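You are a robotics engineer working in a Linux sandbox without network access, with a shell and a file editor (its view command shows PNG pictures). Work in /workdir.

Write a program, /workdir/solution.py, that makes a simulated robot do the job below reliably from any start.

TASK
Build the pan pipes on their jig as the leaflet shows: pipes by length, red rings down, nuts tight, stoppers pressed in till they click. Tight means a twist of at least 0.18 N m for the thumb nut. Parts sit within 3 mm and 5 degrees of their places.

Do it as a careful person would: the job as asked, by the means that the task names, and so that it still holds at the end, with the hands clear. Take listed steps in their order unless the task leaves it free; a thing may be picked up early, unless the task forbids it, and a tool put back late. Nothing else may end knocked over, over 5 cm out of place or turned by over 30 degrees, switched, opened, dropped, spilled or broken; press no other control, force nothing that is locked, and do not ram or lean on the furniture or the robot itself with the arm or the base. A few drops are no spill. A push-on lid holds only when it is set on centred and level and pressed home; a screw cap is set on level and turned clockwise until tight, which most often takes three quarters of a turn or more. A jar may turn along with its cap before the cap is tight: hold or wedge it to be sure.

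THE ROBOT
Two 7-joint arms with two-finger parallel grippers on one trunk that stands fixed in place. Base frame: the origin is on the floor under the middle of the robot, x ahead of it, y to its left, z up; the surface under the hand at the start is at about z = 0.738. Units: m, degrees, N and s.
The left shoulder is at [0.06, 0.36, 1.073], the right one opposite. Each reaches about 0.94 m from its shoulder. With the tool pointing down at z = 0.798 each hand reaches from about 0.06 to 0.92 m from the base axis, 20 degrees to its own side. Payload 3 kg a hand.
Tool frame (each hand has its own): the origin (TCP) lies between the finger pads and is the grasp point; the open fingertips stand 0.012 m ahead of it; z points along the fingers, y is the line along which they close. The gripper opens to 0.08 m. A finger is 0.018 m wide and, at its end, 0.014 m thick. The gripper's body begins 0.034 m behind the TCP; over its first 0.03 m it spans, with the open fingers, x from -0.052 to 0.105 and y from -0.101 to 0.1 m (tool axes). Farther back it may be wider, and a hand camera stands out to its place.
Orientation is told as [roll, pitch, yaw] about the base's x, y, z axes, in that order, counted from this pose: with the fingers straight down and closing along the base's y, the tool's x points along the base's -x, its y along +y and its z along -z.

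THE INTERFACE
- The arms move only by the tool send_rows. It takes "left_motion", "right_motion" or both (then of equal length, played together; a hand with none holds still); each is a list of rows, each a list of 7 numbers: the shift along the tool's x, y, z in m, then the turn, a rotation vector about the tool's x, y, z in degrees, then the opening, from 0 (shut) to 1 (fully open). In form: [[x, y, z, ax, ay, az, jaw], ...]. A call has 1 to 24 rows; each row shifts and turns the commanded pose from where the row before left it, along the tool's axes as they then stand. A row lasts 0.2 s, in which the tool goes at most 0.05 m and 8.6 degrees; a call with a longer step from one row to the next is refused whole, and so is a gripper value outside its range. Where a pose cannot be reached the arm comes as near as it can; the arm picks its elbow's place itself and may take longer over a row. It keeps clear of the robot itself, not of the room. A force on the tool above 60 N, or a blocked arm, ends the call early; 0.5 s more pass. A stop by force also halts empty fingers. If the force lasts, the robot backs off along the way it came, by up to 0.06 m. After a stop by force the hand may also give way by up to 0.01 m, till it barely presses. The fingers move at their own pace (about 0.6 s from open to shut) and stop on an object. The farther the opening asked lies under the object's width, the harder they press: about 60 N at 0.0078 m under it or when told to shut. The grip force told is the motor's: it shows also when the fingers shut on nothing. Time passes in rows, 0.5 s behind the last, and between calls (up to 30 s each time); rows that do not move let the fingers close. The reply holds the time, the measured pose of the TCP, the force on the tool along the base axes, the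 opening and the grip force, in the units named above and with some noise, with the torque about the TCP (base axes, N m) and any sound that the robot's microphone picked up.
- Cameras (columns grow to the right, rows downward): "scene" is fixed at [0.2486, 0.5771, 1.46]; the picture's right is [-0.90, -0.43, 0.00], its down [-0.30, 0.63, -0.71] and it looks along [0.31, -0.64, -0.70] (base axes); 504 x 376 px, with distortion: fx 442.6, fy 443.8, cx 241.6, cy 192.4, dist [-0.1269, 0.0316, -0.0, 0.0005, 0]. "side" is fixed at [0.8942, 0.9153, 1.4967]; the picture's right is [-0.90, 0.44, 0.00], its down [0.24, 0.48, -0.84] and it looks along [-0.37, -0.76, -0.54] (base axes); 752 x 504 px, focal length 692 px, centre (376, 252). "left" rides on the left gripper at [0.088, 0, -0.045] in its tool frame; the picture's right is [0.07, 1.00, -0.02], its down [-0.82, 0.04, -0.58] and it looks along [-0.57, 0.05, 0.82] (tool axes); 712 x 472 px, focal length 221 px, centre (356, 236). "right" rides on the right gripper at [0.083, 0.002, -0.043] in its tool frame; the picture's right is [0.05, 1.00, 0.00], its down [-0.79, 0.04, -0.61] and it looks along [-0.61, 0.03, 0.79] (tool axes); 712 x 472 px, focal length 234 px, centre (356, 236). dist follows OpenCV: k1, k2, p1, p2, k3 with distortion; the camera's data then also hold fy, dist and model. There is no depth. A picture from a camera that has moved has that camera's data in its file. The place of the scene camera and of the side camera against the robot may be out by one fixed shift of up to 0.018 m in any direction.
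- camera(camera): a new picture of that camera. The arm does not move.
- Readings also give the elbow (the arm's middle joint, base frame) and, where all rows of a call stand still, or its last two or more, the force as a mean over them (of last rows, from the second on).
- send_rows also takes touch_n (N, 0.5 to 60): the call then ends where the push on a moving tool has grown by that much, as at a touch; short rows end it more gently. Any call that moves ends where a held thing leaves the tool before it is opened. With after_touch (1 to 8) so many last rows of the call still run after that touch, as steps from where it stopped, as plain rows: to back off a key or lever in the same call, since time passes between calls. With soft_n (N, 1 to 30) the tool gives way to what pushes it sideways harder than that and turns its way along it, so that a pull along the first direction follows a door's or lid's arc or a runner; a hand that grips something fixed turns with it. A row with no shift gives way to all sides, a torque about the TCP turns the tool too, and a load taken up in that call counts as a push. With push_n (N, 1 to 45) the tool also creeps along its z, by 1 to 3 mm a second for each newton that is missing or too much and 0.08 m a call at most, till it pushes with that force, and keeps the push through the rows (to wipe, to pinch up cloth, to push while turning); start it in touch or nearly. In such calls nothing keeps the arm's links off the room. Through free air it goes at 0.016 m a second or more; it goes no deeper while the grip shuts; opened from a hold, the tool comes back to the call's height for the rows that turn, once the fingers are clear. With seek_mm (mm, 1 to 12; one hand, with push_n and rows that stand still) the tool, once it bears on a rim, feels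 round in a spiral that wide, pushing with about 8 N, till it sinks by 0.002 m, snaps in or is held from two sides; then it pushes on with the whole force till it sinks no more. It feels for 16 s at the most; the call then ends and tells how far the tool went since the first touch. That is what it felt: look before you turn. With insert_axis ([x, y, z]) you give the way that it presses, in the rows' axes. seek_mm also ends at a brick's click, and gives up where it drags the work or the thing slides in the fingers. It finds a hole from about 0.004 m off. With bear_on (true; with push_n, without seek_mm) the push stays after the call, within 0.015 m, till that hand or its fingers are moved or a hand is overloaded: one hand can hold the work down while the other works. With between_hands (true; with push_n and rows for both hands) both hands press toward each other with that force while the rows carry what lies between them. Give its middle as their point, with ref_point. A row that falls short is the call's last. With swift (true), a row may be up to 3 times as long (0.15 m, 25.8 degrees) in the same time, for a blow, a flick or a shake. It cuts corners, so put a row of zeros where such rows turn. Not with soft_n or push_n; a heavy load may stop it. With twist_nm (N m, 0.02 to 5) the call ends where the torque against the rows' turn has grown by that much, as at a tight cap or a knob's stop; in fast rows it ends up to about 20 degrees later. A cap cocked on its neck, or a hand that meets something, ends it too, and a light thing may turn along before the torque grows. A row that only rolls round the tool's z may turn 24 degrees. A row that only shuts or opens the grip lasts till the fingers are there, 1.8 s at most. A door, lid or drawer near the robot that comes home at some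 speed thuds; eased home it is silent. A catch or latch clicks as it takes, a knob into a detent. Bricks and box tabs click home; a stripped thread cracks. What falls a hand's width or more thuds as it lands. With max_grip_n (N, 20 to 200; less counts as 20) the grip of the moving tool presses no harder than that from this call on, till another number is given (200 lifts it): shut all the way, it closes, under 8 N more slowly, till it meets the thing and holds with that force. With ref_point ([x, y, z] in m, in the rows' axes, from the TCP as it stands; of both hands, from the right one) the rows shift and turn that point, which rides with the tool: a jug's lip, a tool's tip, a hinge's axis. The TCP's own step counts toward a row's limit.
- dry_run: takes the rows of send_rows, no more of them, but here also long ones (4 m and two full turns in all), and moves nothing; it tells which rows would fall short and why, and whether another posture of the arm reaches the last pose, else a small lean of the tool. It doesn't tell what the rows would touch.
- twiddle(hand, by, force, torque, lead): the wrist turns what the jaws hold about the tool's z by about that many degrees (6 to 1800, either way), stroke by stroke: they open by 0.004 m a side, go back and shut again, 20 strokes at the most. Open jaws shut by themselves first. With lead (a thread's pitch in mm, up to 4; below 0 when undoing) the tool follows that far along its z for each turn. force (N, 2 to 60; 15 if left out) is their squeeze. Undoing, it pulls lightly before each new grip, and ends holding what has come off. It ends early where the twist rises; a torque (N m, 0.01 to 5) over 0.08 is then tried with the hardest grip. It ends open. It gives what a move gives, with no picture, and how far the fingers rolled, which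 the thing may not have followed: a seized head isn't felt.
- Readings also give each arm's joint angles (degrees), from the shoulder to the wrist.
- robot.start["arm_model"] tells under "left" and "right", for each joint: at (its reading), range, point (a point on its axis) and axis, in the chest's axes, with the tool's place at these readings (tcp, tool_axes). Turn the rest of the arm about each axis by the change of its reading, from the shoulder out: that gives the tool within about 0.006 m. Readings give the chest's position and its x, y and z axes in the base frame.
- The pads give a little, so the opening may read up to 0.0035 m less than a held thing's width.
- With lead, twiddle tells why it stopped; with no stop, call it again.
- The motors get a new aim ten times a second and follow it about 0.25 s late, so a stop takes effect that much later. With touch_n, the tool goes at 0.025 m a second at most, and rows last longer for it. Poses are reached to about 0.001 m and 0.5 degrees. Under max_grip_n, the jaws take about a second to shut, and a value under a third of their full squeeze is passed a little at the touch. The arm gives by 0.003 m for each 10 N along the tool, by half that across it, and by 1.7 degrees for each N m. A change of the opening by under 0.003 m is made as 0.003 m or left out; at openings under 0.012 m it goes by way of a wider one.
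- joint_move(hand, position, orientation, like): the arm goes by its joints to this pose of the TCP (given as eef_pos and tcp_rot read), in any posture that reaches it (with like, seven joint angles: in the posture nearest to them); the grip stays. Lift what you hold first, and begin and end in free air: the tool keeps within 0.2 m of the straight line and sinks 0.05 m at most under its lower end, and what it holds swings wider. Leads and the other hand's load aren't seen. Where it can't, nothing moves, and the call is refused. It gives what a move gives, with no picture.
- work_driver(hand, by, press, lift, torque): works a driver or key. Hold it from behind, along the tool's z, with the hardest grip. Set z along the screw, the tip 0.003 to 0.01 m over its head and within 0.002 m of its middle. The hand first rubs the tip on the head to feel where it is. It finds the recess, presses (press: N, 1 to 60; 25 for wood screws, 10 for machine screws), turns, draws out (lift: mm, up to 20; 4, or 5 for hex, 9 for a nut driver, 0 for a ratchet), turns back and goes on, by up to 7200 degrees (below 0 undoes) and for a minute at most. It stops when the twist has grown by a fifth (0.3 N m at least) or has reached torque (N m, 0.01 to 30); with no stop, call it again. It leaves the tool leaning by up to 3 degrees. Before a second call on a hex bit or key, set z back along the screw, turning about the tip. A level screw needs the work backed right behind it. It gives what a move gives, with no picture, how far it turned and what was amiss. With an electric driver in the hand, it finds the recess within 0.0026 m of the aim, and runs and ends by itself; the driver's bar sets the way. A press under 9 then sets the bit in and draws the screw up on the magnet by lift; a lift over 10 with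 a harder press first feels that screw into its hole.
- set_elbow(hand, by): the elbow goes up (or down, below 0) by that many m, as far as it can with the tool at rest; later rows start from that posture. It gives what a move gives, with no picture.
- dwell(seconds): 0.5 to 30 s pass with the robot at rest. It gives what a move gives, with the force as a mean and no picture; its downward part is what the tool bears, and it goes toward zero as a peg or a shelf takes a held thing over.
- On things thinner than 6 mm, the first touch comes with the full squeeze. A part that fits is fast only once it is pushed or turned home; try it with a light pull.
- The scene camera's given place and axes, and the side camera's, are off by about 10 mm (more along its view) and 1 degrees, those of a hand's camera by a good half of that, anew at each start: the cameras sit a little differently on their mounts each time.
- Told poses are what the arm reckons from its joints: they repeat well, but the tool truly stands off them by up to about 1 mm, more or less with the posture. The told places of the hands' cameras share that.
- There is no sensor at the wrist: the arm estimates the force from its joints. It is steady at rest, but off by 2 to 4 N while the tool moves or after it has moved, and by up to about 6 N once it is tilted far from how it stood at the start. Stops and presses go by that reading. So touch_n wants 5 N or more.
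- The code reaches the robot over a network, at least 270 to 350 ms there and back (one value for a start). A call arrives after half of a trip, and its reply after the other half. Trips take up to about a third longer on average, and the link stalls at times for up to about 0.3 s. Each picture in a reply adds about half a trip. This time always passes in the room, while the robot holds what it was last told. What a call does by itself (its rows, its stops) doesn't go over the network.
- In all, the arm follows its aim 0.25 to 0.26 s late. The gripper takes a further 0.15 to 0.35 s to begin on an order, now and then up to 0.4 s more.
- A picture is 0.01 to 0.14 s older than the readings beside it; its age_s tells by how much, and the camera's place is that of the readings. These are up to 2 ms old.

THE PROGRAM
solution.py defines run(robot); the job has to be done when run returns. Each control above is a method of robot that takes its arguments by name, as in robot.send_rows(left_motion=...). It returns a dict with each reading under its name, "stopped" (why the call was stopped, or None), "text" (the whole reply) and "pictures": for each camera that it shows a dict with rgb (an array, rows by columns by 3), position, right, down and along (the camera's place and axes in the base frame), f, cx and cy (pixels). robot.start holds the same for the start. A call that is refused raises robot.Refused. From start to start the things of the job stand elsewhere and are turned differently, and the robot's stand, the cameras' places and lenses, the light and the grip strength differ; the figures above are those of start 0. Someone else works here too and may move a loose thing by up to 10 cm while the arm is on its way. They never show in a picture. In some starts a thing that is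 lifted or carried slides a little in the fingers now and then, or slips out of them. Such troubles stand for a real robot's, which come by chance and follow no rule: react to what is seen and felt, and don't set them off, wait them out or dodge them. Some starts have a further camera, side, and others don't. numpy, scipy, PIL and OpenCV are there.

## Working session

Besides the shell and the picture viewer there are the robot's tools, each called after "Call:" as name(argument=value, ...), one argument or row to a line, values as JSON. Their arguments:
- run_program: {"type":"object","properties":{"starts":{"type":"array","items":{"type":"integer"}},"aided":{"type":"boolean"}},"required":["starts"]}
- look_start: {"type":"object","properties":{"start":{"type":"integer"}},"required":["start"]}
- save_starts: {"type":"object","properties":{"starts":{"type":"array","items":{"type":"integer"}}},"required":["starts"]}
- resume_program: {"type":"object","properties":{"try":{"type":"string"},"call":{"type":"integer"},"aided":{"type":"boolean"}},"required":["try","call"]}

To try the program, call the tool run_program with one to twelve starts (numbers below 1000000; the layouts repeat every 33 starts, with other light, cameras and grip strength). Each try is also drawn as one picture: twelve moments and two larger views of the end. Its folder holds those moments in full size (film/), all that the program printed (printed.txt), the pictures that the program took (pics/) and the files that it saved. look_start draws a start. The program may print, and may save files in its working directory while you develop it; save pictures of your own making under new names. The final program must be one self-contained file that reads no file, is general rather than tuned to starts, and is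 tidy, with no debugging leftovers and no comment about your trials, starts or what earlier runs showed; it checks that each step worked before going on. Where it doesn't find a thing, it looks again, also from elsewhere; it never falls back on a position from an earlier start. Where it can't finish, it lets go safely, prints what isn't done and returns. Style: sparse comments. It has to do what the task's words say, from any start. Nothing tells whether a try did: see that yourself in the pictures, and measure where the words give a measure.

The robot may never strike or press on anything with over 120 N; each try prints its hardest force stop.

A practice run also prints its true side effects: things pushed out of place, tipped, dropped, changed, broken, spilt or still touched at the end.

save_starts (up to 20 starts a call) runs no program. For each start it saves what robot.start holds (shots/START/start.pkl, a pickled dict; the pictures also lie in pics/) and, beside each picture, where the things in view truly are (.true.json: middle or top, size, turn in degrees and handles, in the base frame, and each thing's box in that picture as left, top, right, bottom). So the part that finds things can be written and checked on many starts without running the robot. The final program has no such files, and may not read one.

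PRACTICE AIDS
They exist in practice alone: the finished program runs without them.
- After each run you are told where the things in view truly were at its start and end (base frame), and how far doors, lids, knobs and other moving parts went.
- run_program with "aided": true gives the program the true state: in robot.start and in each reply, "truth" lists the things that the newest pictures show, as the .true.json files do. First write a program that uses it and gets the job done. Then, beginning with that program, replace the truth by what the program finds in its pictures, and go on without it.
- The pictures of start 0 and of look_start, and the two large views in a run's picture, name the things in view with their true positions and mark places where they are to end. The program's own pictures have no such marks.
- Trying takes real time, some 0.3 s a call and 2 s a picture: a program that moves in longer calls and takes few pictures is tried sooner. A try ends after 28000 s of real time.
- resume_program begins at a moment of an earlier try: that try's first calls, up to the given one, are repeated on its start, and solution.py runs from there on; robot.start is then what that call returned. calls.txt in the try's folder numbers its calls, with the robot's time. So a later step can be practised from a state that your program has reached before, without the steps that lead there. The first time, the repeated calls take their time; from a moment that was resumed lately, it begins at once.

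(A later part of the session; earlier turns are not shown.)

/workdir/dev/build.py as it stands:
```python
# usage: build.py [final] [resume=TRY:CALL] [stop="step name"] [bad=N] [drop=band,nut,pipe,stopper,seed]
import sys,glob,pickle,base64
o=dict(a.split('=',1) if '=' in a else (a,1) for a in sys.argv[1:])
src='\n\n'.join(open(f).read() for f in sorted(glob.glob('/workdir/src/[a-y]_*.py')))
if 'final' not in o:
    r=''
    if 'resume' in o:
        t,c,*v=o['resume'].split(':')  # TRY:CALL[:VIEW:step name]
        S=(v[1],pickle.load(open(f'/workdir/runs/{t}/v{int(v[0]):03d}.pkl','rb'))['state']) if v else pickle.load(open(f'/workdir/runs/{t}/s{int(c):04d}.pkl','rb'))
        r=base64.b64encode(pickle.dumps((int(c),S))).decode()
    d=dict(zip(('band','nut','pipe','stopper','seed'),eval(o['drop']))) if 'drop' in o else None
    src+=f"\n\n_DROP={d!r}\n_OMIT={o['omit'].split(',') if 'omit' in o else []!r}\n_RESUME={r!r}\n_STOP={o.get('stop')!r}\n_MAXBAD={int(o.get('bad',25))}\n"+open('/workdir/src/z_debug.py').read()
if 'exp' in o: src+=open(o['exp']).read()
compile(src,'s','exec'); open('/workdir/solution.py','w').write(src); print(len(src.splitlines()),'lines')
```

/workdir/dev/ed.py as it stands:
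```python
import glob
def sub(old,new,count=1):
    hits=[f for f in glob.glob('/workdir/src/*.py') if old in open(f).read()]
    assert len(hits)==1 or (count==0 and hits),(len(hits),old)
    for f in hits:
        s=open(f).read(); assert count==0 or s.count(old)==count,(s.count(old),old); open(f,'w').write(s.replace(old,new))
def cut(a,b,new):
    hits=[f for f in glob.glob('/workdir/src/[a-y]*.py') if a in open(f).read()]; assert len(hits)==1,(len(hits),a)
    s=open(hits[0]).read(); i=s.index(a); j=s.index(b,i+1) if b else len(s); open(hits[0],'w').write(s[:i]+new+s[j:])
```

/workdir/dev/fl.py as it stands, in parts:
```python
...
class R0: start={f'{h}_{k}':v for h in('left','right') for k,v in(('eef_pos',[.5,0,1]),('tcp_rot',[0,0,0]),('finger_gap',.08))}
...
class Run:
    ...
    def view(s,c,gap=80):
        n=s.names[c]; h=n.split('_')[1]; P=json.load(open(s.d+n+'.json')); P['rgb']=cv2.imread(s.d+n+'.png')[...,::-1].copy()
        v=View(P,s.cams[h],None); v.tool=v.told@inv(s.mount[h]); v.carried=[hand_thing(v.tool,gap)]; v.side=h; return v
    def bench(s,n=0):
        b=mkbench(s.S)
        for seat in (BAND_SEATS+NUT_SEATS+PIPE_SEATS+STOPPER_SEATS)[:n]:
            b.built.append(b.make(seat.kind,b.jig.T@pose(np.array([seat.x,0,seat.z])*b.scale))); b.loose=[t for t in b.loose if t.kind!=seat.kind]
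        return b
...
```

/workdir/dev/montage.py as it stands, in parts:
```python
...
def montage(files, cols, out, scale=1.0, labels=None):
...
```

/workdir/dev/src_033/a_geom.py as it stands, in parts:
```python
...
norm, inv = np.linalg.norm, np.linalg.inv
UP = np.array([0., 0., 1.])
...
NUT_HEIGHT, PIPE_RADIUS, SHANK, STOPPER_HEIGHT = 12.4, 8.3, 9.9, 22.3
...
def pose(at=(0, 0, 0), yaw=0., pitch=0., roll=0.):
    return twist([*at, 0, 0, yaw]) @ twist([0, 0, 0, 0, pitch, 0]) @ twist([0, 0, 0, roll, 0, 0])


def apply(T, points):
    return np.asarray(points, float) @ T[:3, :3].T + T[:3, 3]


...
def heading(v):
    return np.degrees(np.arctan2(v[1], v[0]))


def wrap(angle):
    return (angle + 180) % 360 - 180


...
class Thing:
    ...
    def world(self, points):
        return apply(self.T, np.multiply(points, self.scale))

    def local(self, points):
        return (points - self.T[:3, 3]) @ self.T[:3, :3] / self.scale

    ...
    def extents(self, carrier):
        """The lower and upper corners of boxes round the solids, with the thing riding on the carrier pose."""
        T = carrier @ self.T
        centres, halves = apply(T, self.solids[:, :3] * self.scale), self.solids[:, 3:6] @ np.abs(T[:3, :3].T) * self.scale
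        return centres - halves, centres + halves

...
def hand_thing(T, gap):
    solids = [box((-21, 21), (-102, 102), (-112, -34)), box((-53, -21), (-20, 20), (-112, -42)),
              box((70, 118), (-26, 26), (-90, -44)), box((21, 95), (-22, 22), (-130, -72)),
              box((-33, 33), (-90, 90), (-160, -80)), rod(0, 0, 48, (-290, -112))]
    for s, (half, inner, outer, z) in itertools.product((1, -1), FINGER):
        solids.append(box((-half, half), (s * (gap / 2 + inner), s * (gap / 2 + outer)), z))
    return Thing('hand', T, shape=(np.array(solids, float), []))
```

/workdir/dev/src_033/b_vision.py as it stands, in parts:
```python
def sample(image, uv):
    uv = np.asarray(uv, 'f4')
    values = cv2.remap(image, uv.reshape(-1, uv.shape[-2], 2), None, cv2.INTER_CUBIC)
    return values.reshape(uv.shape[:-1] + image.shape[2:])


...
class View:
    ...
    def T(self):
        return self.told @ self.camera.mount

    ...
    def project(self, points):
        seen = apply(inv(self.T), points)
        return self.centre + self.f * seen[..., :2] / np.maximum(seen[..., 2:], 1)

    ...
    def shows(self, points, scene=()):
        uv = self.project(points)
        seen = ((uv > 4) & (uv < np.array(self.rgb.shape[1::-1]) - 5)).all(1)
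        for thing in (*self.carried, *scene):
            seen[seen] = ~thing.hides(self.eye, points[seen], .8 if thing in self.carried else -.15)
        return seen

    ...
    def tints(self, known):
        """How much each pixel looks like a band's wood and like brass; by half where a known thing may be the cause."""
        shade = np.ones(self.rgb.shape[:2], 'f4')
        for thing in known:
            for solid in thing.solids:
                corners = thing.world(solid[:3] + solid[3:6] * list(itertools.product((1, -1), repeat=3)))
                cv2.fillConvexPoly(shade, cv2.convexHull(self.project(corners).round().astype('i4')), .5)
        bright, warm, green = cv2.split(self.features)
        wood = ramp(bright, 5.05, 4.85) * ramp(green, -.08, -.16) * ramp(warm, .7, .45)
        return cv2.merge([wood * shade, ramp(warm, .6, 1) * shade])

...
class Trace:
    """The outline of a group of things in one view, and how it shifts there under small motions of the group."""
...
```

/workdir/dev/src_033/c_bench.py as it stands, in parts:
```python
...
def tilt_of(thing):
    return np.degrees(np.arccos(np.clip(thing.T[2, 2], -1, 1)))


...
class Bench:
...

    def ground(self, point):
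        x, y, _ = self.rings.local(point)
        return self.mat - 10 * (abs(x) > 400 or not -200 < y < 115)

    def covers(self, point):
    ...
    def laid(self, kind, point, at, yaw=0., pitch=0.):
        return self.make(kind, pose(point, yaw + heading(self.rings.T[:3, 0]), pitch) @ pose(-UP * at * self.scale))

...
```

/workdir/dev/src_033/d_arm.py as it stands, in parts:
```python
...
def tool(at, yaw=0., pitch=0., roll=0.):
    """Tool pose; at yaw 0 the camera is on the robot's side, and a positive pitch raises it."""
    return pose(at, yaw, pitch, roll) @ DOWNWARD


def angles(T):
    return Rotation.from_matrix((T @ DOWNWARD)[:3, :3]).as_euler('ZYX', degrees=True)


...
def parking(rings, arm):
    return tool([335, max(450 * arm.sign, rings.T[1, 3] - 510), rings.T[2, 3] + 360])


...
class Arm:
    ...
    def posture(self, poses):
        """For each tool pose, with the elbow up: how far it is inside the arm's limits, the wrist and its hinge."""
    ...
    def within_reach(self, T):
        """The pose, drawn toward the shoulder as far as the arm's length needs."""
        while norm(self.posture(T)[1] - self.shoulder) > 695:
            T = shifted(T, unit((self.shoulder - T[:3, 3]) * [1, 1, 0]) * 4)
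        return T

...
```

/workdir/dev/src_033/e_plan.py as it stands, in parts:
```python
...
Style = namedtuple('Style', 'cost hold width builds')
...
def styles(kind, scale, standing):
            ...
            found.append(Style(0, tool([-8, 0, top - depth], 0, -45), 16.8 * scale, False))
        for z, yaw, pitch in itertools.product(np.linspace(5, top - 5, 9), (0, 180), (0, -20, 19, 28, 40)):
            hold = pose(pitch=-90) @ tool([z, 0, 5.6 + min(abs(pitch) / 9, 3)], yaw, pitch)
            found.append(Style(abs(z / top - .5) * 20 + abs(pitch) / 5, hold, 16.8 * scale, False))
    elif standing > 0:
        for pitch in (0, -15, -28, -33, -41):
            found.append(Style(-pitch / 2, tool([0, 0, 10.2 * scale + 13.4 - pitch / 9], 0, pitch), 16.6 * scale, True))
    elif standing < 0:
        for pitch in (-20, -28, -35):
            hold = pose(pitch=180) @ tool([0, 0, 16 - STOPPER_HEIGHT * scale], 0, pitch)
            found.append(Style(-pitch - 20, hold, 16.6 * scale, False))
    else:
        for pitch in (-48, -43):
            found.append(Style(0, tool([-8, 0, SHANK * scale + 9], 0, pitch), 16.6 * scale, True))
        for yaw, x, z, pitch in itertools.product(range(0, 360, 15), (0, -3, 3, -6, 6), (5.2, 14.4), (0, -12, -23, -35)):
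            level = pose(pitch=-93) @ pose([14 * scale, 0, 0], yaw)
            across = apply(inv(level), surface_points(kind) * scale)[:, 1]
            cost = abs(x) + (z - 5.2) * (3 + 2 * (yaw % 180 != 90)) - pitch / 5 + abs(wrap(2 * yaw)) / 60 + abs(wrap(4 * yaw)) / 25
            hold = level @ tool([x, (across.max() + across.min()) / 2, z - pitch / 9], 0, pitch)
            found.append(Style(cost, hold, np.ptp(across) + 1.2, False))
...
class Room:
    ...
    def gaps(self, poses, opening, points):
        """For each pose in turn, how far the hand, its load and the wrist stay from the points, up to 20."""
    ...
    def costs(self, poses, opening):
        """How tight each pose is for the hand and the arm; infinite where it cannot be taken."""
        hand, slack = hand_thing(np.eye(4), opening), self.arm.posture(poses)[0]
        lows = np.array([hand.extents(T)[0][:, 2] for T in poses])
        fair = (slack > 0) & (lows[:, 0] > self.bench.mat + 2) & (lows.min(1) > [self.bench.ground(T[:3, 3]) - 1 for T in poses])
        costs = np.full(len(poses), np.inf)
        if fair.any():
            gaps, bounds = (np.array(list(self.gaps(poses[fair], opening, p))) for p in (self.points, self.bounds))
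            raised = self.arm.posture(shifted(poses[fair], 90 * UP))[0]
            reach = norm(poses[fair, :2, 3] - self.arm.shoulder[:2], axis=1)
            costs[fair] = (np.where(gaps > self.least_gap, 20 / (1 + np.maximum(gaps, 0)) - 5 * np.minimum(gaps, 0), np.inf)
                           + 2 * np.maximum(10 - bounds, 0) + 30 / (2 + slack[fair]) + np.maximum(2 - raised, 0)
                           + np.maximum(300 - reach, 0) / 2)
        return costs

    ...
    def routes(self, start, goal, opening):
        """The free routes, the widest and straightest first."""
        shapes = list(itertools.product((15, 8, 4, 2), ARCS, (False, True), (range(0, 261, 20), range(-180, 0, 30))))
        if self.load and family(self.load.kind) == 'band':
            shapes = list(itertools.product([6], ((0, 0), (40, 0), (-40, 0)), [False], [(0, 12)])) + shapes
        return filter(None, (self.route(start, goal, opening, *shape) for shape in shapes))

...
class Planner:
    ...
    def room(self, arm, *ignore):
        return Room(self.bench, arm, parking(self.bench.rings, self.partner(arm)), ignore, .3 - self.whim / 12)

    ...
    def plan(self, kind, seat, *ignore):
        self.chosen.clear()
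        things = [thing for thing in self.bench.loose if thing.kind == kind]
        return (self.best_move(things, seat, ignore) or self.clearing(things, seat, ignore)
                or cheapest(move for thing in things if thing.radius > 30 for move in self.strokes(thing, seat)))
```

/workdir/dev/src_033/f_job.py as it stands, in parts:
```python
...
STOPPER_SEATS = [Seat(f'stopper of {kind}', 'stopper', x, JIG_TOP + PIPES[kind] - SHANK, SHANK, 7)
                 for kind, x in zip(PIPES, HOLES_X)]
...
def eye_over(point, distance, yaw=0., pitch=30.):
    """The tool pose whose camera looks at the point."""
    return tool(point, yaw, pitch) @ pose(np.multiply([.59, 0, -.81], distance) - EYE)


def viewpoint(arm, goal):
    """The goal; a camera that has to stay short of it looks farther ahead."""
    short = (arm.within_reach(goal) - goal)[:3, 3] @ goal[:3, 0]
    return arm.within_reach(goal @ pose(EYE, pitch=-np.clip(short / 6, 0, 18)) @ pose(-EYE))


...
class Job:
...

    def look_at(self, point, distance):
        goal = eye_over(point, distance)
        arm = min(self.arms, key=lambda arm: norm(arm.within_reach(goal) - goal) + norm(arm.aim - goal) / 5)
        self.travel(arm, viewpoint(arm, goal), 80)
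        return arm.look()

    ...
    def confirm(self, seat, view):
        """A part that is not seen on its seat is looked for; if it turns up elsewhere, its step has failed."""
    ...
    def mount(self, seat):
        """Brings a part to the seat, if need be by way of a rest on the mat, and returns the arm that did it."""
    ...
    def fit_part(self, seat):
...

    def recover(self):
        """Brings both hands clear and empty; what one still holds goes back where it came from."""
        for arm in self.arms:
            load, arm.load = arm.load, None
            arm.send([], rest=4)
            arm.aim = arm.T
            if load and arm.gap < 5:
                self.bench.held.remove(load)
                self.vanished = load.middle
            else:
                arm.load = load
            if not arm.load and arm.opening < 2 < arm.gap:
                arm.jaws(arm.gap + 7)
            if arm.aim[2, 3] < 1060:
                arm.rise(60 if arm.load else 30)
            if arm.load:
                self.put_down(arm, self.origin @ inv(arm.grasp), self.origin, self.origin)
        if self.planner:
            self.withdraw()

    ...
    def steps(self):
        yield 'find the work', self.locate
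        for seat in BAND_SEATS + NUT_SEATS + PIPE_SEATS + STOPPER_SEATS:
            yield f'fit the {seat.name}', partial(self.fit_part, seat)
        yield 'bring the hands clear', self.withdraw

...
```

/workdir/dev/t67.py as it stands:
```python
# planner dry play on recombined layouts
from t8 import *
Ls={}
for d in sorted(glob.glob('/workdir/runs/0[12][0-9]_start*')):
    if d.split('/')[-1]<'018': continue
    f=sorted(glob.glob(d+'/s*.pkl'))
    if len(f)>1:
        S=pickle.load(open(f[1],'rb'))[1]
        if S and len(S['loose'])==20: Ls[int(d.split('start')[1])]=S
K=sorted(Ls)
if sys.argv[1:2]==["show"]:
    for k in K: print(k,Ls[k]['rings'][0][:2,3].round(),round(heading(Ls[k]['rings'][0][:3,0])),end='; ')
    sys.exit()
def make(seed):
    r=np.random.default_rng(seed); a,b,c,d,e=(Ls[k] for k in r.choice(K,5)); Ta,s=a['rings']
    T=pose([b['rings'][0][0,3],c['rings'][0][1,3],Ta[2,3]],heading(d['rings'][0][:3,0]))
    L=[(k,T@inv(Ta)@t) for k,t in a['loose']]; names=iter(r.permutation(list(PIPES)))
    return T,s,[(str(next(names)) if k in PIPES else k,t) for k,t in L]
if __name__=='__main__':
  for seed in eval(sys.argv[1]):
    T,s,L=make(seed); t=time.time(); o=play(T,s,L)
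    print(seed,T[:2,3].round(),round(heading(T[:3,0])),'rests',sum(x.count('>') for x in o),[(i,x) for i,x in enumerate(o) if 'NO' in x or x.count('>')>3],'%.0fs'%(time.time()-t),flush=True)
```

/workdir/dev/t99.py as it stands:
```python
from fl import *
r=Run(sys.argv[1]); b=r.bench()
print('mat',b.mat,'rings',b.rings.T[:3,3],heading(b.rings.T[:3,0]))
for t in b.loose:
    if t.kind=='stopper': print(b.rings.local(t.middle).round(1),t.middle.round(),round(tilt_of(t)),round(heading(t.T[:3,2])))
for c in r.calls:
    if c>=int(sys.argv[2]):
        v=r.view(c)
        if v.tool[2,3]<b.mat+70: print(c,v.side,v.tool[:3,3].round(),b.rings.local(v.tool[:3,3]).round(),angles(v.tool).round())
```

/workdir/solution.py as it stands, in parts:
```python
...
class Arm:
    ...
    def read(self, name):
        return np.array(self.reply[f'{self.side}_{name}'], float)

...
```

View /workdir/dev/m.png

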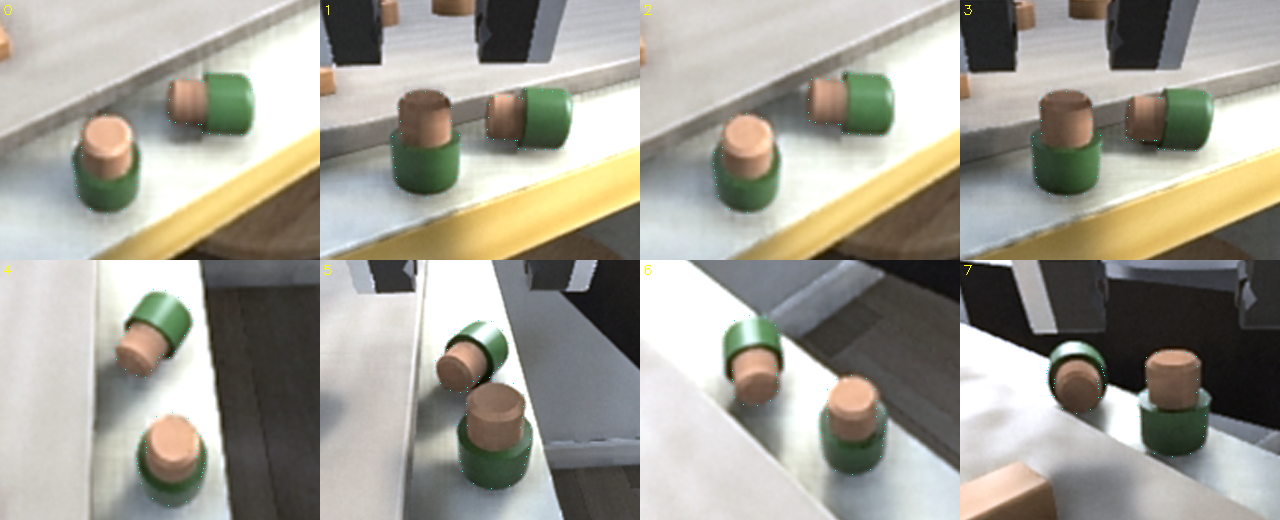

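```bash
cd /workdir/dev; cat > t101.py <<'E'
from fl import *
for run in sys.argv[1:]:
    r=Run(run); b=r.bench(); out=[]
    ys=np.arange(100,170,.25)
    for c in r.calls[:17]:
        v=r.view(c); e=b.rings.local(v.eye)
        if e[1]>100: continue
        for x0 in (-200,0,200):
            P=b.rings.world([(x,y,0) for x in range(x0-40,x0+41,4) for y in ys])
            if v.shows(P).mean()<.99 or abs(e[0]-x0)>230: continue
            f=np.median(sample(v.features,v.project(P))[:,0].reshape(-1,len(ys)),0); g=np.gradient(f)
            m=ys<130; y1=ys[m][g[m].argmax()]; y2=ys[~m][g[~m].argmin()]; y2=e[1]+(y2-e[1])*(e[2]+10)/e[2]
            out.append('%d:%.1f/%.0f'%(x0,y1,y2))
    print(run,'scale %.3f'%b.scale,*out,'| off:',[(b.rings.local(t.middle)[:2].round().tolist(),round(tilt_of(t)),round(wrap(heading(t.T[:3,2])-heading(b.rings.T[:3,0])))) for t in b.loose if b.rings.local(t.middle)[1]>100 and t.radius<30],flush=True)
E
(OMP_NUM_THREADS=1 python3 t101.py 036_start{89,62,57,64,53} > o1.txt 2>&1 &); OMP_NUM_THREADS=1 python3 t101.py 036_start{59,65,54,55,60,48} | grep -v "^cal\|^missing \[\]"; sleep 8; grep -v "^cal\|^missing \[\]" o1.txt; sed -n 140,224p ../src/a_geom.py | grep -n "def \|hand_thing" ; sed -n '/^def hand_thing/,$p' ../src/a_geom.py; sed -n '/def extents/,/def /p;/def world/,/def cloud/p' ../src/a_geom.py
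```

```text
036_start59 scale 1.011 0:114.8/147 200:112.5/147 -200:112.8/147 0:114.2/148 200:111.8/147 0:115.2/147 -200:112.5/147 0:119.5/148 -200:102.2/148 -200:112.0/148 -200:112.0/148 0:114.5/148 200:111.8/148 0:114.8/148 0:114.2/148 0:112.8/147 0:118.8/148 200:112.8/148 200:101.8/150 200:108.2/149 | off: [([-70.0, 134.0], 180, 0), ([-104.0, 131.0], 93, 145)]
036_start65 scale 0.977 -200:111.8/155 0:124.2/154 -200:104.2/154 0:119.5/155 200:105.2/155 0:117.2/154 0:116.0/154 0:100.2/154 -200:112.8/155 0:128.0/153 -200:111.8/156 -200:110.8/156 0:115.2/154 200:106.0/155 0:111.8/154 0:112.8/154 0:118.5/154 200:106.5/154 200:106.0/155 200:102.0/155 | off: [([-73.0, 130.0], 180, 0)]
036_start54 scale 0.971 0:100.5/156 200:122.5/156 -200:112.0/156 0:118.0/157 0:118.8/156 0:115.8/156 0:105.8/158 -200:100.0/156 0:121.0/155 -200:100.2/156 -200:120.5/157 -200:112.8/155 0:119.8/156 200:118.5/156 0:112.0/156 0:116.8/155 0:112.8/156 0:100.0/155 200:112.5/156 200:119.2/157 200:119.8/156 | off: []
036_start55 scale 0.992 -200:100.5/152 0:114.8/151 -200:112.8/152 0:117.0/153 200:104.8/151 0:119.0/152 0:116.8/151 0:113.2/152 -200:101.2/152 0:113.2/152 -200:102.0/153 -200:113.0/153 -200:112.2/151 0:117.5/152 200:104.5/151 0:119.5/151 0:116.5/152 0:112.8/152 0:113.8/152 200:112.8/152 200:113.8/153 200:104.0/152 | off: []
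036_start60 scale 1.032 -200:112.8/145 0:113.8/143 -200:112.5/143 0:112.8/143 200:112.5/144 0:118.8/144 0:112.5/143 0:112.5/142 -200:112.0/143 0:113.0/143 -200:112.2/144 -200:111.8/144 -200:112.5/144 0:114.5/144 200:112.0/143 0:119.5/143 0:113.2/144 0:112.2/143 0:113.2/143 200:101.8/143 200:111.8/144 200:112.8/143 | off: []
036_start48 scale 0.973 -200:116.8/155 0:118.8/156 200:118.8/169 0:105.0/155 0:100.8/155 0:112.2/154 -200:117.8/155 -200:100.0/155 0:119.5/155 200:106.8/154 0:100.0/155 0:101.2/154 0:112.0/154 0:111.0/154 200:100.0/154 200:100.0/155 200:107.5/155 | off: [([-183.0, 141.0], 93, -115)]
036_start89 scale 1.003 -200:113.0/149 0:119.0/150 200:120.0/149 0:117.8/149 0:117.8/149 0:112.5/148 -200:112.2/149 0:117.5/149 -200:112.2/149 -200:112.8/150 0:117.8/149 200:118.0/149 0:117.2/148 0:112.0/148 200:118.5/149 | off: []
036_start62 scale 1.034 -200:106.5/145 0:121.8/146 -200:101.8/144 0:117.5/144 200:111.5/144 0:119.0/144 0:112.2/143 0:112.5/143 -200:107.0/145 0:117.8/144 200:112.5/143 0:111.5/143 0:111.8/143 0:111.8/142 0:113.0/143 200:112.2/144 200:112.2/144 200:111.8/144 | off: [([128.0, 110.0], 93, -77)]
036_start57 scale 1.004 -200:119.8/150 0:121.5/149 -200:116.8/149 0:119.0/149 200:117.0/148 0:115.2/149 0:118.5/149 0:104.5/174 0:117.5/153 -200:113.2/149 -200:118.2/149 -200:104.2/148 0:116.5/148 200:105.2/147 0:118.0/148 0:114.8/149 0:109.0/148 200:104.5/148 200:118.0/149 | off: [([52.0, 111.0], 93, -99), ([147.0, 125.0], 180, 0)]
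036_start64 scale 1.038 -200:113.0/144 0:115.8/144 -200:118.0/143 0:117.2/143 0:117.5/143 0:116.0/143 0:101.2/142 -200:106.2/143 -200:119.2/144 -200:116.2/142 0:118.0/142 200:117.8/142 0:119.8/143 0:116.2/142 0:112.0/142 0:117.8/142 200:112.0/142 200:118.0/143 200:119.0/144 | off: []
036_start53 scale 1.003 0:122.2/150 200:123.0/150 -200:112.8/149 0:119.2/149 200:119.8/148 0:117.2/149 0:117.5/149 0:104.8/147 -200:113.2/149 0:113.8/149 -200:112.8/149 -200:113.0/150 0:119.0/149 200:120.8/149 0:119.8/149 0:117.2/149 0:112.2/148 0:118.2/149 200:116.8/150 200:118.5/150 200:120.5/149 | off: []
3:    def world(self, points):
6:    def local(self, points):
10:    def middle(self):
13:    def cloud(self, swell=1.):
16:    def extents(self, carrier):
22:    def distance(self, points):
28:    def hides(self, eye, points, margin):
40:    def outline(self, eye):
44:        def line(middle, half, outward, colour):
49:        def arc(centre, radius, middle, span, sign, colour):
79:def hand_thing(T, gap):
def hand_thing(T, gap):
    solids = [box((-21, 21), (-102, 102), (-112, -34)), box((-53, -21), (-20, 20), (-112, -42)),
              box((70, 118), (-26, 26), (-90, -44)), box((21, 95), (-22, 22), (-130, -72)),
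              box((-33, 33), (-90, 90), (-160, -80)), rod(0, 0, 48, (-290, -112))]
    for s, (half, inner, outer, z) in itertools.product((1, -1), FINGER):
        solids.append(box((-half, half), (s * (gap / 2 + inner), s * (gap / 2 + outer)), z))
    return Thing('hand', T, shape=(np.array(solids, float), []))
    def world(self, points):
        return apply(self.T, np.multiply(points, self.scale))

    def local(self, points):
        return (points - self.T[:3, 3]) @ self.T[:3, :3] / self.scale

    @property
    def middle(self):
        return self.world([0, 0, self.height / 2])

    def cloud(self, swell=1.):
    def extents(self, carrier):
        """The lower and upper corners of boxes round the solids, with the thing riding on the carrier pose."""
        T = carrier @ self.T
        centres, halves = apply(T, self.solids[:, :3] * self.scale), self.solids[:, 3:6] @ np.abs(T[:3, :3].T) * self.scale
        return centres - halves, centres + halves

    def distance(self, points):
```

```bash
cd /workdir/dev; cat > t102.py <<'E'
from fl import *
def scene(run,n,keep):
    r=Run(run); b=r.bench(n); b.loose=[t for t in r.bench().loose if t.kind=='stopper' and keep(b.rings.local(t.middle))]
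    A=[Arm(R0,s) for s in('right','left')]; P=Planner(b,A)
    for a in A: a.aim=parking(b.rings,a)
    st=STOPPER_SEATS[n-12]; return r,b,P,b.jig.T@pose(np.array([st.x,0,st.z])*b.scale),b.built[n-7]
def tell(b,m):
    if not m: return print('None')
    T=m.thing.T@m.hold; h=hand_thing(T,m.opening); C=np.vstack([h.world(s[:3]+s[3:6]*list(itertools.product((1,-1),repeat=3))) for s in h.solids[6:]]); C=b.rings.local(C); low=C[C[:,2]<0]
    print(m.arm.side,'cost %.0f'%m.cost,b.rings.local(T[:3,3]).round(1),angles(T).round(),'w %.1f op %.1f'%(m.width,m.opening),'lowest %.1f'%C[:,2].min(),'min y below mat',low[:,1].min().round(1) if len(low) else None,'rest' if m.rest is not None else 'build',b.rings.local(m.goal[:3,3]).round(),angles(m.goal).round(),flush=True)
if __name__=='__main__':
  for run,n in (('036_start59',18),('036_start65',19)):
    r,b,P,seat,host=scene(run,n,lambda p:p[1]>100)
    for w in (0,6,24):
        P.whim=w; tell(b,P.plan('stopper',seat,host))
E
OMP_NUM_THREADS=1 python3 t102.py;  OMP_NUM_THREADS=1 python3 t99.py 036_start65 1080 | tail -8
```

```text
left cost 34 [-69.5 134.1   5.6] [-41. -20.   0.] w 16.8 op 20.3 lowest -8.9 min y below mat 110.9 rest [216.  68.  16.] [-161.   45.    0.]
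left cost 38 [-69.5 134.1   5.6] [-41. -20.   0.] w 16.8 op 20.3 lowest -8.9 min y below mat 110.9 rest [218.  61.  16.] [-11.  45.   0.]
left cost 75 [-100.6  132.2    5.3] [-91. -12.   0.] w 25.7 op 37.7 lowest -8.5 min y below mat 97.6 rest [166.  62.  15.] [-146.  -12.    0.]
None
None
right cost 59 [-73.1 130.1   6.2] [130. -20.  -0.] w 16.2 op 22.2 lowest -8.8 min y below mat 102.0 rest [-117.   66.   17.] [-80.  45.   0.]
[-204.1   36.2    8.3] [ 477. -139.  751.] 93 -157
1253 right [367. -28. 767.] [-73. 127.  25.] [145. -20.  -0.]
1271 right [368. -27. 768.] [-72. 126.  26.] [160. -20.  -0.]
1290 right [365. -26. 769.] [-70. 129.  26.] [-155.  -20.   -0.]
1320 right [456. -60. 783.] [-121.   43.   41.] [37. 10. -1.]
1342 left [371. 215. 787.] [171.  81.  45.] [8. 0. 0.]
1359 left [ 442. -164.  792.] [-223.   75.   50.] [ 7. 30.  0.]
1380 right [ 463. -104.  781.] [-166.   44.   39.] [99. 45.  0.]
```

```bash
cd /workdir/dev; cat > e68.py <<'E'
from ed import *
sub('''    def ground(self, point):
        x, y, _ = self.rings.local(point)
        return self.mat - 10 * (abs(x) > 400 or not -200 < y < 115)
''','''    def ground(self, points):
        x, y, _ = self.rings.local(points).T
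        return self.mat - 10 * ((abs(x) > 400) | (y < -200) | (y > 114.5)).T
''')
sub('''        lows = np.array([hand.extents(T)[0][:, 2] for T in poses])
        fair = (slack > 0) & (lows[:, 0] > self.bench.mat + 2) & (lows.min(1) > [self.bench.ground(T[:3, 3]) - 1 for T in poses])
''','''        corners = np.array([apply(T, hand.corners) for T in poses])
        fair = ((slack > 0) & (corners[:, 0, :, 2].min(1) > self.bench.mat + 2)
                & (corners[..., 2] > self.bench.ground(corners) - 1).all((1, 2)))
''')
sub('''    def cloud(self, swell=1.):''','''    @property
    def corners(self):
        return self.world(self.solids[:, None, :3] + self.solids[:, None, 3:6] * list(itertools.product((1, -1), repeat=3)))

    def cloud(self, swell=1.):''')
sub('''            for solid in thing.solids:
                corners = thing.world(solid[:3] + solid[3:6] * list(itertools.product((1, -1), repeat=3)))
''','''            for corners in thing.corners:
''')
sub('''        for pitch in (-20, -28, -35):
            hold = pose(pitch=180) @ tool([0, 0, 16 - STOPPER_HEIGHT * scale], 0, pitch)
            found.append(Style(-pitch - 20, hold, 16.6 * scale, False))
''','''        for pitch, (z, width, cost) in itertools.product((-20, -28, -35), ((16, 16.6, 0), (28.3, 11.7, 10))):
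            hold = pose(pitch=180) @ tool([0, 0, z - STOPPER_HEIGHT * scale], 0, pitch)
            found.append(Style(cost - pitch - 20, hold, width * scale, False))
''')
E
python3 e68.py; grep -n "ground(" ../src/*.py | cut -c1-170; OMP_NUM_THREADS=1 python3 t102.py; for s in 89 62 57; do echo == $s; OMP_NUM_THREADS=1 python3 t99.py 036_start$s 0 | awk 'NR<=9 || $1>(('$s'==89)?950:930)' | tr -s ' '; done
```

```text
../src/c_bench.py:52:    def ground(self, points):
../src/c_bench.py:66:        return over > 1 and under < 1.5 or abs(foot[2] - self.ground(foot)) < 1 and self.jig.distance(foot[None])[0] > 7
../src/c_bench.py:156:        return self.covers(thing.middle) and thing.cloud()[:, 2].min() > self.ground(thing.middle) - 10
../src/e_plan.py:123:                & (corners[..., 2] > self.bench.ground(corners) - 1).all((1, 2)))
left cost 23 [-69.5 134.1  17.8] [-41. -20.   0.] w 11.8 op 23.8 lowest 3.3 min y below mat None rest [210.  77.  22.] [-161.   45.    0.]
left cost 32 [-69.5 134.1  17.8] [-101.  -20.    0.] w 11.8 op 23.8 lowest 3.3 min y below mat None rest [210.  77.  22.] [-161.   45.    0.]
left cost 42 [-69.5 134.1  17.8] [-116.  -20.    0.] w 11.8 op 23.8 lowest 3.3 min y below mat None rest [151.  57.  22.] [-71.  45.   0.]
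left cost 23 [-73.1 130.1  18.8] [-170.  -20.   -0.] w 11.4 op 23.4 lowest 3.8 min y below mat None rest [-225.   62.   23.] [-170.   45.    0.]
left cost 42 [-73.1 130.1  18.8] [145. -28.   0.] w 11.4 op 23.4 lowest 3.3 min y below mat None rest [-217.   80.   23.] [160.  37.   0.]
left cost 53 [-73.1 130.1  18.8] [115. -20.   0.] w 11.4 op 23.4 lowest 3.8 min y below mat None rest [-225.   62.   23.] [-170.   45.    0.]
== 89
mat 739.9855939105475 rings [657.29 -32.93 739.99] 98.67403766004627
[92.7 13.7 10.9] [630. 57. 751.] 0 0
[23.9 0. 10.9] [654. -9. 751.] 0 0
[-112.3 33.1 8.3] [ 641. -149. 748.] 93 116
[ -9.3 -16.6 8.3] [675. -40. 748.] 93 -49
[-94.4 -14.2 8.3] [ 686. -124. 748.] 93 144
[137.2 -26.6 8.3] [663. 107. 748.] 93 -1
[-161.3 23.2 10.9] [ 659. -196. 751.] 0 0
[207.8 32.5 8.3] [594. 168. 748.] 93 19
983 right [ 650. -196. 788.] [-160. 32. 48.] [ -6. -15. -0.]
1024 right [622. 56. 789.] [93. 22. 48.] [ 9. -15. -0.]
1057 right [658. 107. 781.] [138. -22. 41.] [-0. 0. 0.]
1080 right [643. 173. 780.] [205. -17. 40.] [ 4. -12. -0.]
1099 right [ 649. -256. 787.] [-219. 42. 47.] [ 9. 45. -0.]
1132 right [612. 135. 782.] [172. 20. 42.] [141. -0. -0.]
1149 right [ 632. -262. 789.] [-222. 59. 49.] [-22. 50. -0.]
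1181 right [676. -38. 780.] [ -8. -17. 40.] [ 12. -12. -0.]
1203 right [ 684. -126. 791.] [-96. -12. 51.] [ 54. -20. -0.]
1221 right [ 629. -262. 788.] [-221. 62. 48.] [-21. 50. -0.]
1256 left [718. -7. 807.] [ 16. -63. 67.] [ 23. -30. 1.]
1283 right [575. 177. 787.] [219. 50. 47.] [-171. 44. -0.]
1314 right [662. -39. 790.] [-7. -4. 50.] [ 3. -0. 0.]
1335 right [663. -34. 790.] [-2. -5. 50.] [17. -0. 0.]
1356 right [ 630. -262. 787.] [-222. 61. 47.] [-5. 45. 0.]
== 62
mat 741.1439187871044 rings [608.26 -61. 741.14] 93.35438928884206
[-23.8 -0.2 10.9] [610. -86. 752.] 0 0
[87.5 31.2 8.3] [571. 27. 750.] 93 4
[19. 18.9 10.9] [588. -43. 752.] 0 0
[-98.4 -7.5 8.3] [ 622. -162. 750.] 93 180
[148.4 27.2 8.3] [571. 91. 750.] 93 -41
[-133.6 29.4 8.3] [ 586. -201. 750.] 93 -2
[127.8 109.5 8.3] [487. 64. 750.] 93 17
[-192.8 11.2 8.3] [ 608. -261. 750.] 93 67
937 right [ 576. -291. 790.] [-220. 44. 48.] [-26. 50. -0.]
968 right [486. 57. 785.] [121. 111. 42.] [32. -0. 0.]
989 right [ 584. -289. 789.] [-219. 36. 47.] [-9. 50. 0.]
1020 right [568. 85. 784.] [143. 31. 42.] [ 4. -0. 0.]
1038 right [ 579. -290. 791.] [-219. 41. 48.] [-27. 50. 0.]
1069 right [ 610. -168. 794.] [-103. 4. 51.] [1. 0. 0.]
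1088 right [ 611. -167. 792.] [-102. 3. 50.] [-0. -0. -0.]
1143 right [ 618. -176. 783.] [-112. -3. 41.] [ 58. -23. -0.]
1162 right [ 558. -291. 790.] [-219. 61. 47.] [-25. 45. 0.]
== 57
mat 747.8723239419513 rings [588.49 -57.81 747.87] 83.19218490804803
[ 24.6 -29.9 8.3] [621. -37. 756.] 93 -75
[-14.8 -30.6 8.3] [617. -76. 756.] 93 63
[ 51.8 110.7 8.3] [484. 7. 756.] 93 -16
[-90.9 -36.7 8.3] [ 614. -153. 756.] 93 106
[-145.2 -9.2 10.9] [ 580. -204. 759.] 0 0
[167.9 25.6 8.3] [583. 113. 756.] 93 -11
[-190. -4.8 10.9] [ 571. -248. 759.] 0 0
[146.6 125.2 1.4] [481. 103. 749.] 180 83
939 right [487. -0. 790.] [ 45. 107. 41.] [166. -12. 0.]
959 right [537. 163. 790.] [212. 77. 42.] [173. 50. 0.]
990 right [ 608. -150. 788.] [-89. -30. 40.] [ 16. -15. -0.]
1008 right [ 612. -146. 789.] [-85. -33. 41.] [-15. -12. -0.]
1026 right [ 506. -270. 791.] [-219. 56. 43.] [-38. 45. -0.]
1064 left [612. -34. 789.] [ 26. -20. 41.] [-30. 0. 0.]
1091 right [ 469. -189. 792.] [-144. 103. 44.] [44. 45. 0.]
1122 right [617. -71. 791.] [ -9. -30. 43.] [-30. -12. -0.]
1140 right [541. 162. 792.] [212. 73. 44.] [174. 50. 0.]
```

```bash
cd /workdir/dev; cat > t103.py <<'E'
from t102 import *
r,b,P,seat,host=scene(sys.argv[1],19,lambda p:False)
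for x,y in eval(sys.argv[2]):
    out=[]
    for yaw in list(range(0,360,30))+['head','up']:
        t=b.laid('stopper',b.rings.world([x,y,0])+UP*(-10+{'head':6.6,'up':15.7}.get(yaw,8)),15.5,*{'head':(0,180),'up':(0,0)}.get(yaw,(yaw,93)))
        if b.rings.local(t.cloud())[:,1].min()<112: out.append('.'); continue
        b.loose=[t]; m=P.plan('stopper',seat,host)
        out.append('NONE' if not m else '%s:z%.0fw%.0f+%.0f'%(yaw,(m.thing.T@m.hold)[2,3]-b.mat,m.width,m.opening-m.width))
    print(x,y,*out,flush=True)
E
(OMP_NUM_THREADS=1 timeout 550 python3 t103.py 036_start59 "(-104,122),(-104,127),(-104,132),(-104,140)" > o1.txt 2>&1 &); OMP_NUM_THREADS=1 timeout 550 python3 t103.py 036_start57 "(140,122),(140,127),(140,132),(140,140)"; sleep 20; cat o1.txt
```

```text
140 122 0:z4w23+12 . . . . . 180:z4w23+12 210:z4w26+12 240:z4w23+12 270:z4w16+12 300:z4w23+12 330:z4w26+12 head:z18w12+12 up:z14w17+12
140 127 0:z4w23+12 30:z4w26+12 . . . 150:z4w26+12 180:z4w23+12 210:z4w26+12 240:z4w23+12 270:z4w16+12 300:z4w23+12 330:z4w26+12 head:z18w12+12 up:z14w17+12
140 132 0:z4w23+12 30:z4w26+12 60:z4w23+12 90:z6w17+12 120:z4w23+12 150:z4w26+12 180:z4w23+12 210:z4w26+12 240:z4w23+12 270:z4w16+12 300:z4w20+12 330:z4w26+12 head:z6w17+12 up:z14w17+12
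140 140 0:z4w23+12 30:z4w25+12 60:z6w17+12 90:z6w17+12 120:z4w16+12 150:z4w25+12 180:z4w23+12 210:z4w25+12 240:z4w16+12 270:z4w16+12 300:z4w16+12 330:z4w23+12 head:z6w17+12 up:z14w17+12
-104 122 0:z6w23+12 . . . . . 180:z5w23+12 210:z4w26+12 240:z5w23+12 270:z16w23+12 300:z15w23+12 330:z5w26+12 head:z18w12+12 up:z15w17+12
-104 127 0:z4w23+12 30:z5w26+12 . . . 150:z4w26+12 180:z4w23+12 210:z4w26+12 240:z4w23+12 270:z5w17+12 300:z16w23+12 330:z5w26+12 head:z18w12+12 up:z15w17+12
-104 132 0:z4w23+12 30:z5w26+12 60:z5w23+12 90:z5w17+12 120:z5w23+12 150:z4w26+12 180:z4w23+12 210:z4w26+12 240:z5w20+12 270:z16w23+12 300:z17w23+12 330:z5w26+12 head:z18w12+12 up:z15w17+12
```

```bash
cd /workdir/dev; cat > e69.py <<'E'
from ed import *
sub('''        while norm(self.posture(T)[1] - self.shoulder) > 695:
''','''        while norm(self.posture(T)[1] - self.shoulder) > 695 and norm((T[:3, 3] - self.shoulder)[:2]) > 250:
''')
E
python3 e69.py; cat > t104.py <<'E'
# end check of final-build runs: the last lookout/overview picture that shows the whole instrument, and the end frame
from fl import *
ims=[];lab=[]
for run in sys.argv[1:]:
    f=cv2.imread(f'/workdir/runs/{run}/film.png'); ims.append(cv2.resize(f[600:1000,640:1280],None,fx=.66,fy=.66,interpolation=cv2.INTER_AREA)); lab.append(run)
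montage(ims,4,'m.png',labels=lab)
E
OMP_NUM_THREADS=1 python3 t104.py 036_start{89,64,65,53,54,55,57,60,62,48}; ls ../runs/036_start53/film | tail -2; python3 -c "
import cv2,glob;print(cv2.imread(sorted(glob.glob('/workdir/runs/036_start53/film/*'))[-1]).shape)"; grep -l "film" t*.py
```

```text
10_1453s.png
11_1655s.png
(400, 640, 3)
t104.py
```

View /workdir/dev/m.png

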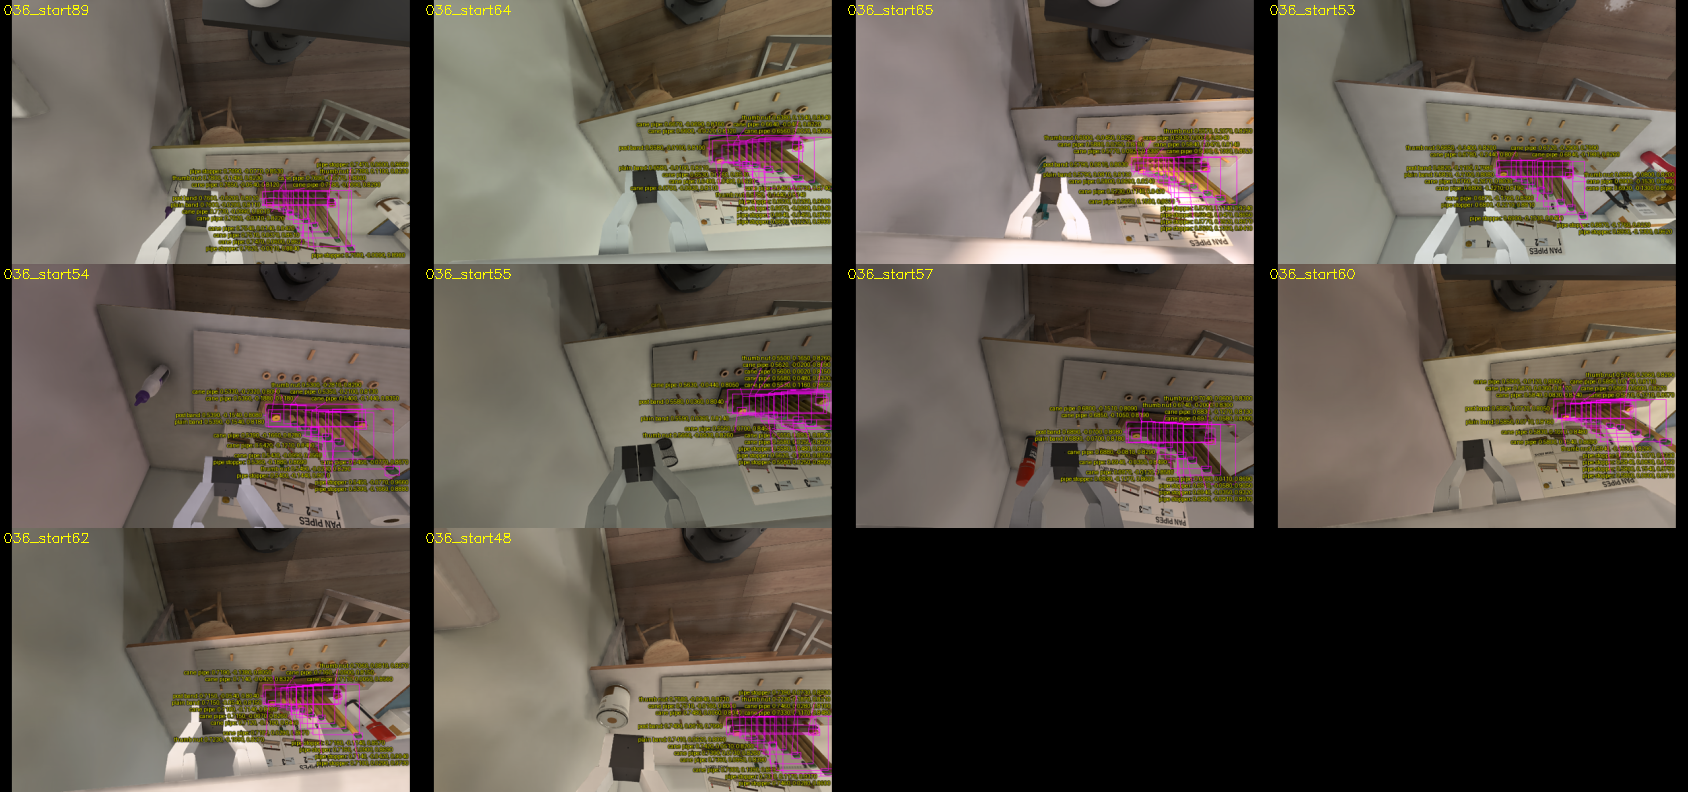

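```bash
cd /workdir/dev; cat > e70.py <<'E'
from ed import *
sub('''    def look_at(self, point, distance):
        goal = eye_over(point, distance)
''','''    def look_at(self, point, distance, pitch=30.):
        goal = eye_over(point, distance, 0, pitch)
''')
sub('''    def recover(self):''','''    def inspect(self):
        """Looks at the finished work from the front; a stopper that has come out is fitted anew."""
        for seat in STOPPER_SEATS:
            if seat not in self.parts:
                self.fit_part(seat)
        view = self.look_at(self.bench.jig.world([0, 0, 170]), 210, -12)
        for seat in STOPPER_SEATS:
            self.confirm(seat, view)

    def recover(self):''')
sub("""        yield 'bring the hands clear'""","""        yield 'check the work', self.inspect
        yield 'bring the hands clear'""")
E
python3 e70.py; cat > t105.py <<'E'
from t102 import *
for run in sys.argv[1:]:
    r,b,P,seat,host=scene(run,19,lambda p:False); b.built.append(b.make('stopper',seat)); out=[]
    for arm in P.arms:
        g=viewpoint(arm,eye_over(b.jig.world([0,0,170]),210,0,-12)); room=P.room(arm)
        v=r.view(r.calls[2 if arm.side=='right' else 10]); v.told=g@r.mount[arm.side]; v.carried=[hand_thing(g,80)]
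        out+=[arm.side,g[:3,3].round(),'slack %.0f gap %.0f'%(arm.posture(g)[0][0],next(room.gaps([g],80,room.points))),len(next(room.routes(tool(seat[:3,3]+UP*55,100,-47),g,80),[])),'share',min(round(Trace([t],v,b.things).share,1) for t in b.built[-8:])]
    print(run,*out)
E
OMP_NUM_THREADS=1 python3 t105.py 036_start{59,89,60,53}; grep -n "look_at" ../src/z_debug.py; OMP_NUM_THREADS=1 timeout 400 python3 t67.py "(1,2,3)"
```

```text
036_start59 right [ 462. -213. 1027.] slack 34 gap 20 20 share 0.3 left [ 462. -213. 1027.] slack 46 gap -5 33 share 0.4
036_start89 right [ 694.  -17. 1026.] slack 48 gap 20 20 share 0.7 left [ 694.  -17. 1026.] slack 39 gap 20 15 share 0.7
036_start60 right [ 520.   71. 1034.] slack 57 gap 20 20 share 0.5 left [ 520.   71. 1034.] slack 56 gap 20 38 share 0.7
036_start53 right [ 617. -210. 1023.] slack 61 gap 20 20 share 0.6 left [ 618. -210. 1023.] slack 7 gap 20 30 share 0.7
1 [ 610. -155.] 76 rests 6 [] 46s
2 [631. -56.] 90 rests 7 [] 69s
3 [503.  55.] 86 rests 7 [] 54s
```

```bash
cd /workdir/dev; python3 build.py final; python3 -c "import ast;ast.parse(open('/workdir/solution.py').read())"; awk 'length>140' ../solution.py | wc -l; cp -r ../src src_037
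```

```text
1875 lines
0
```

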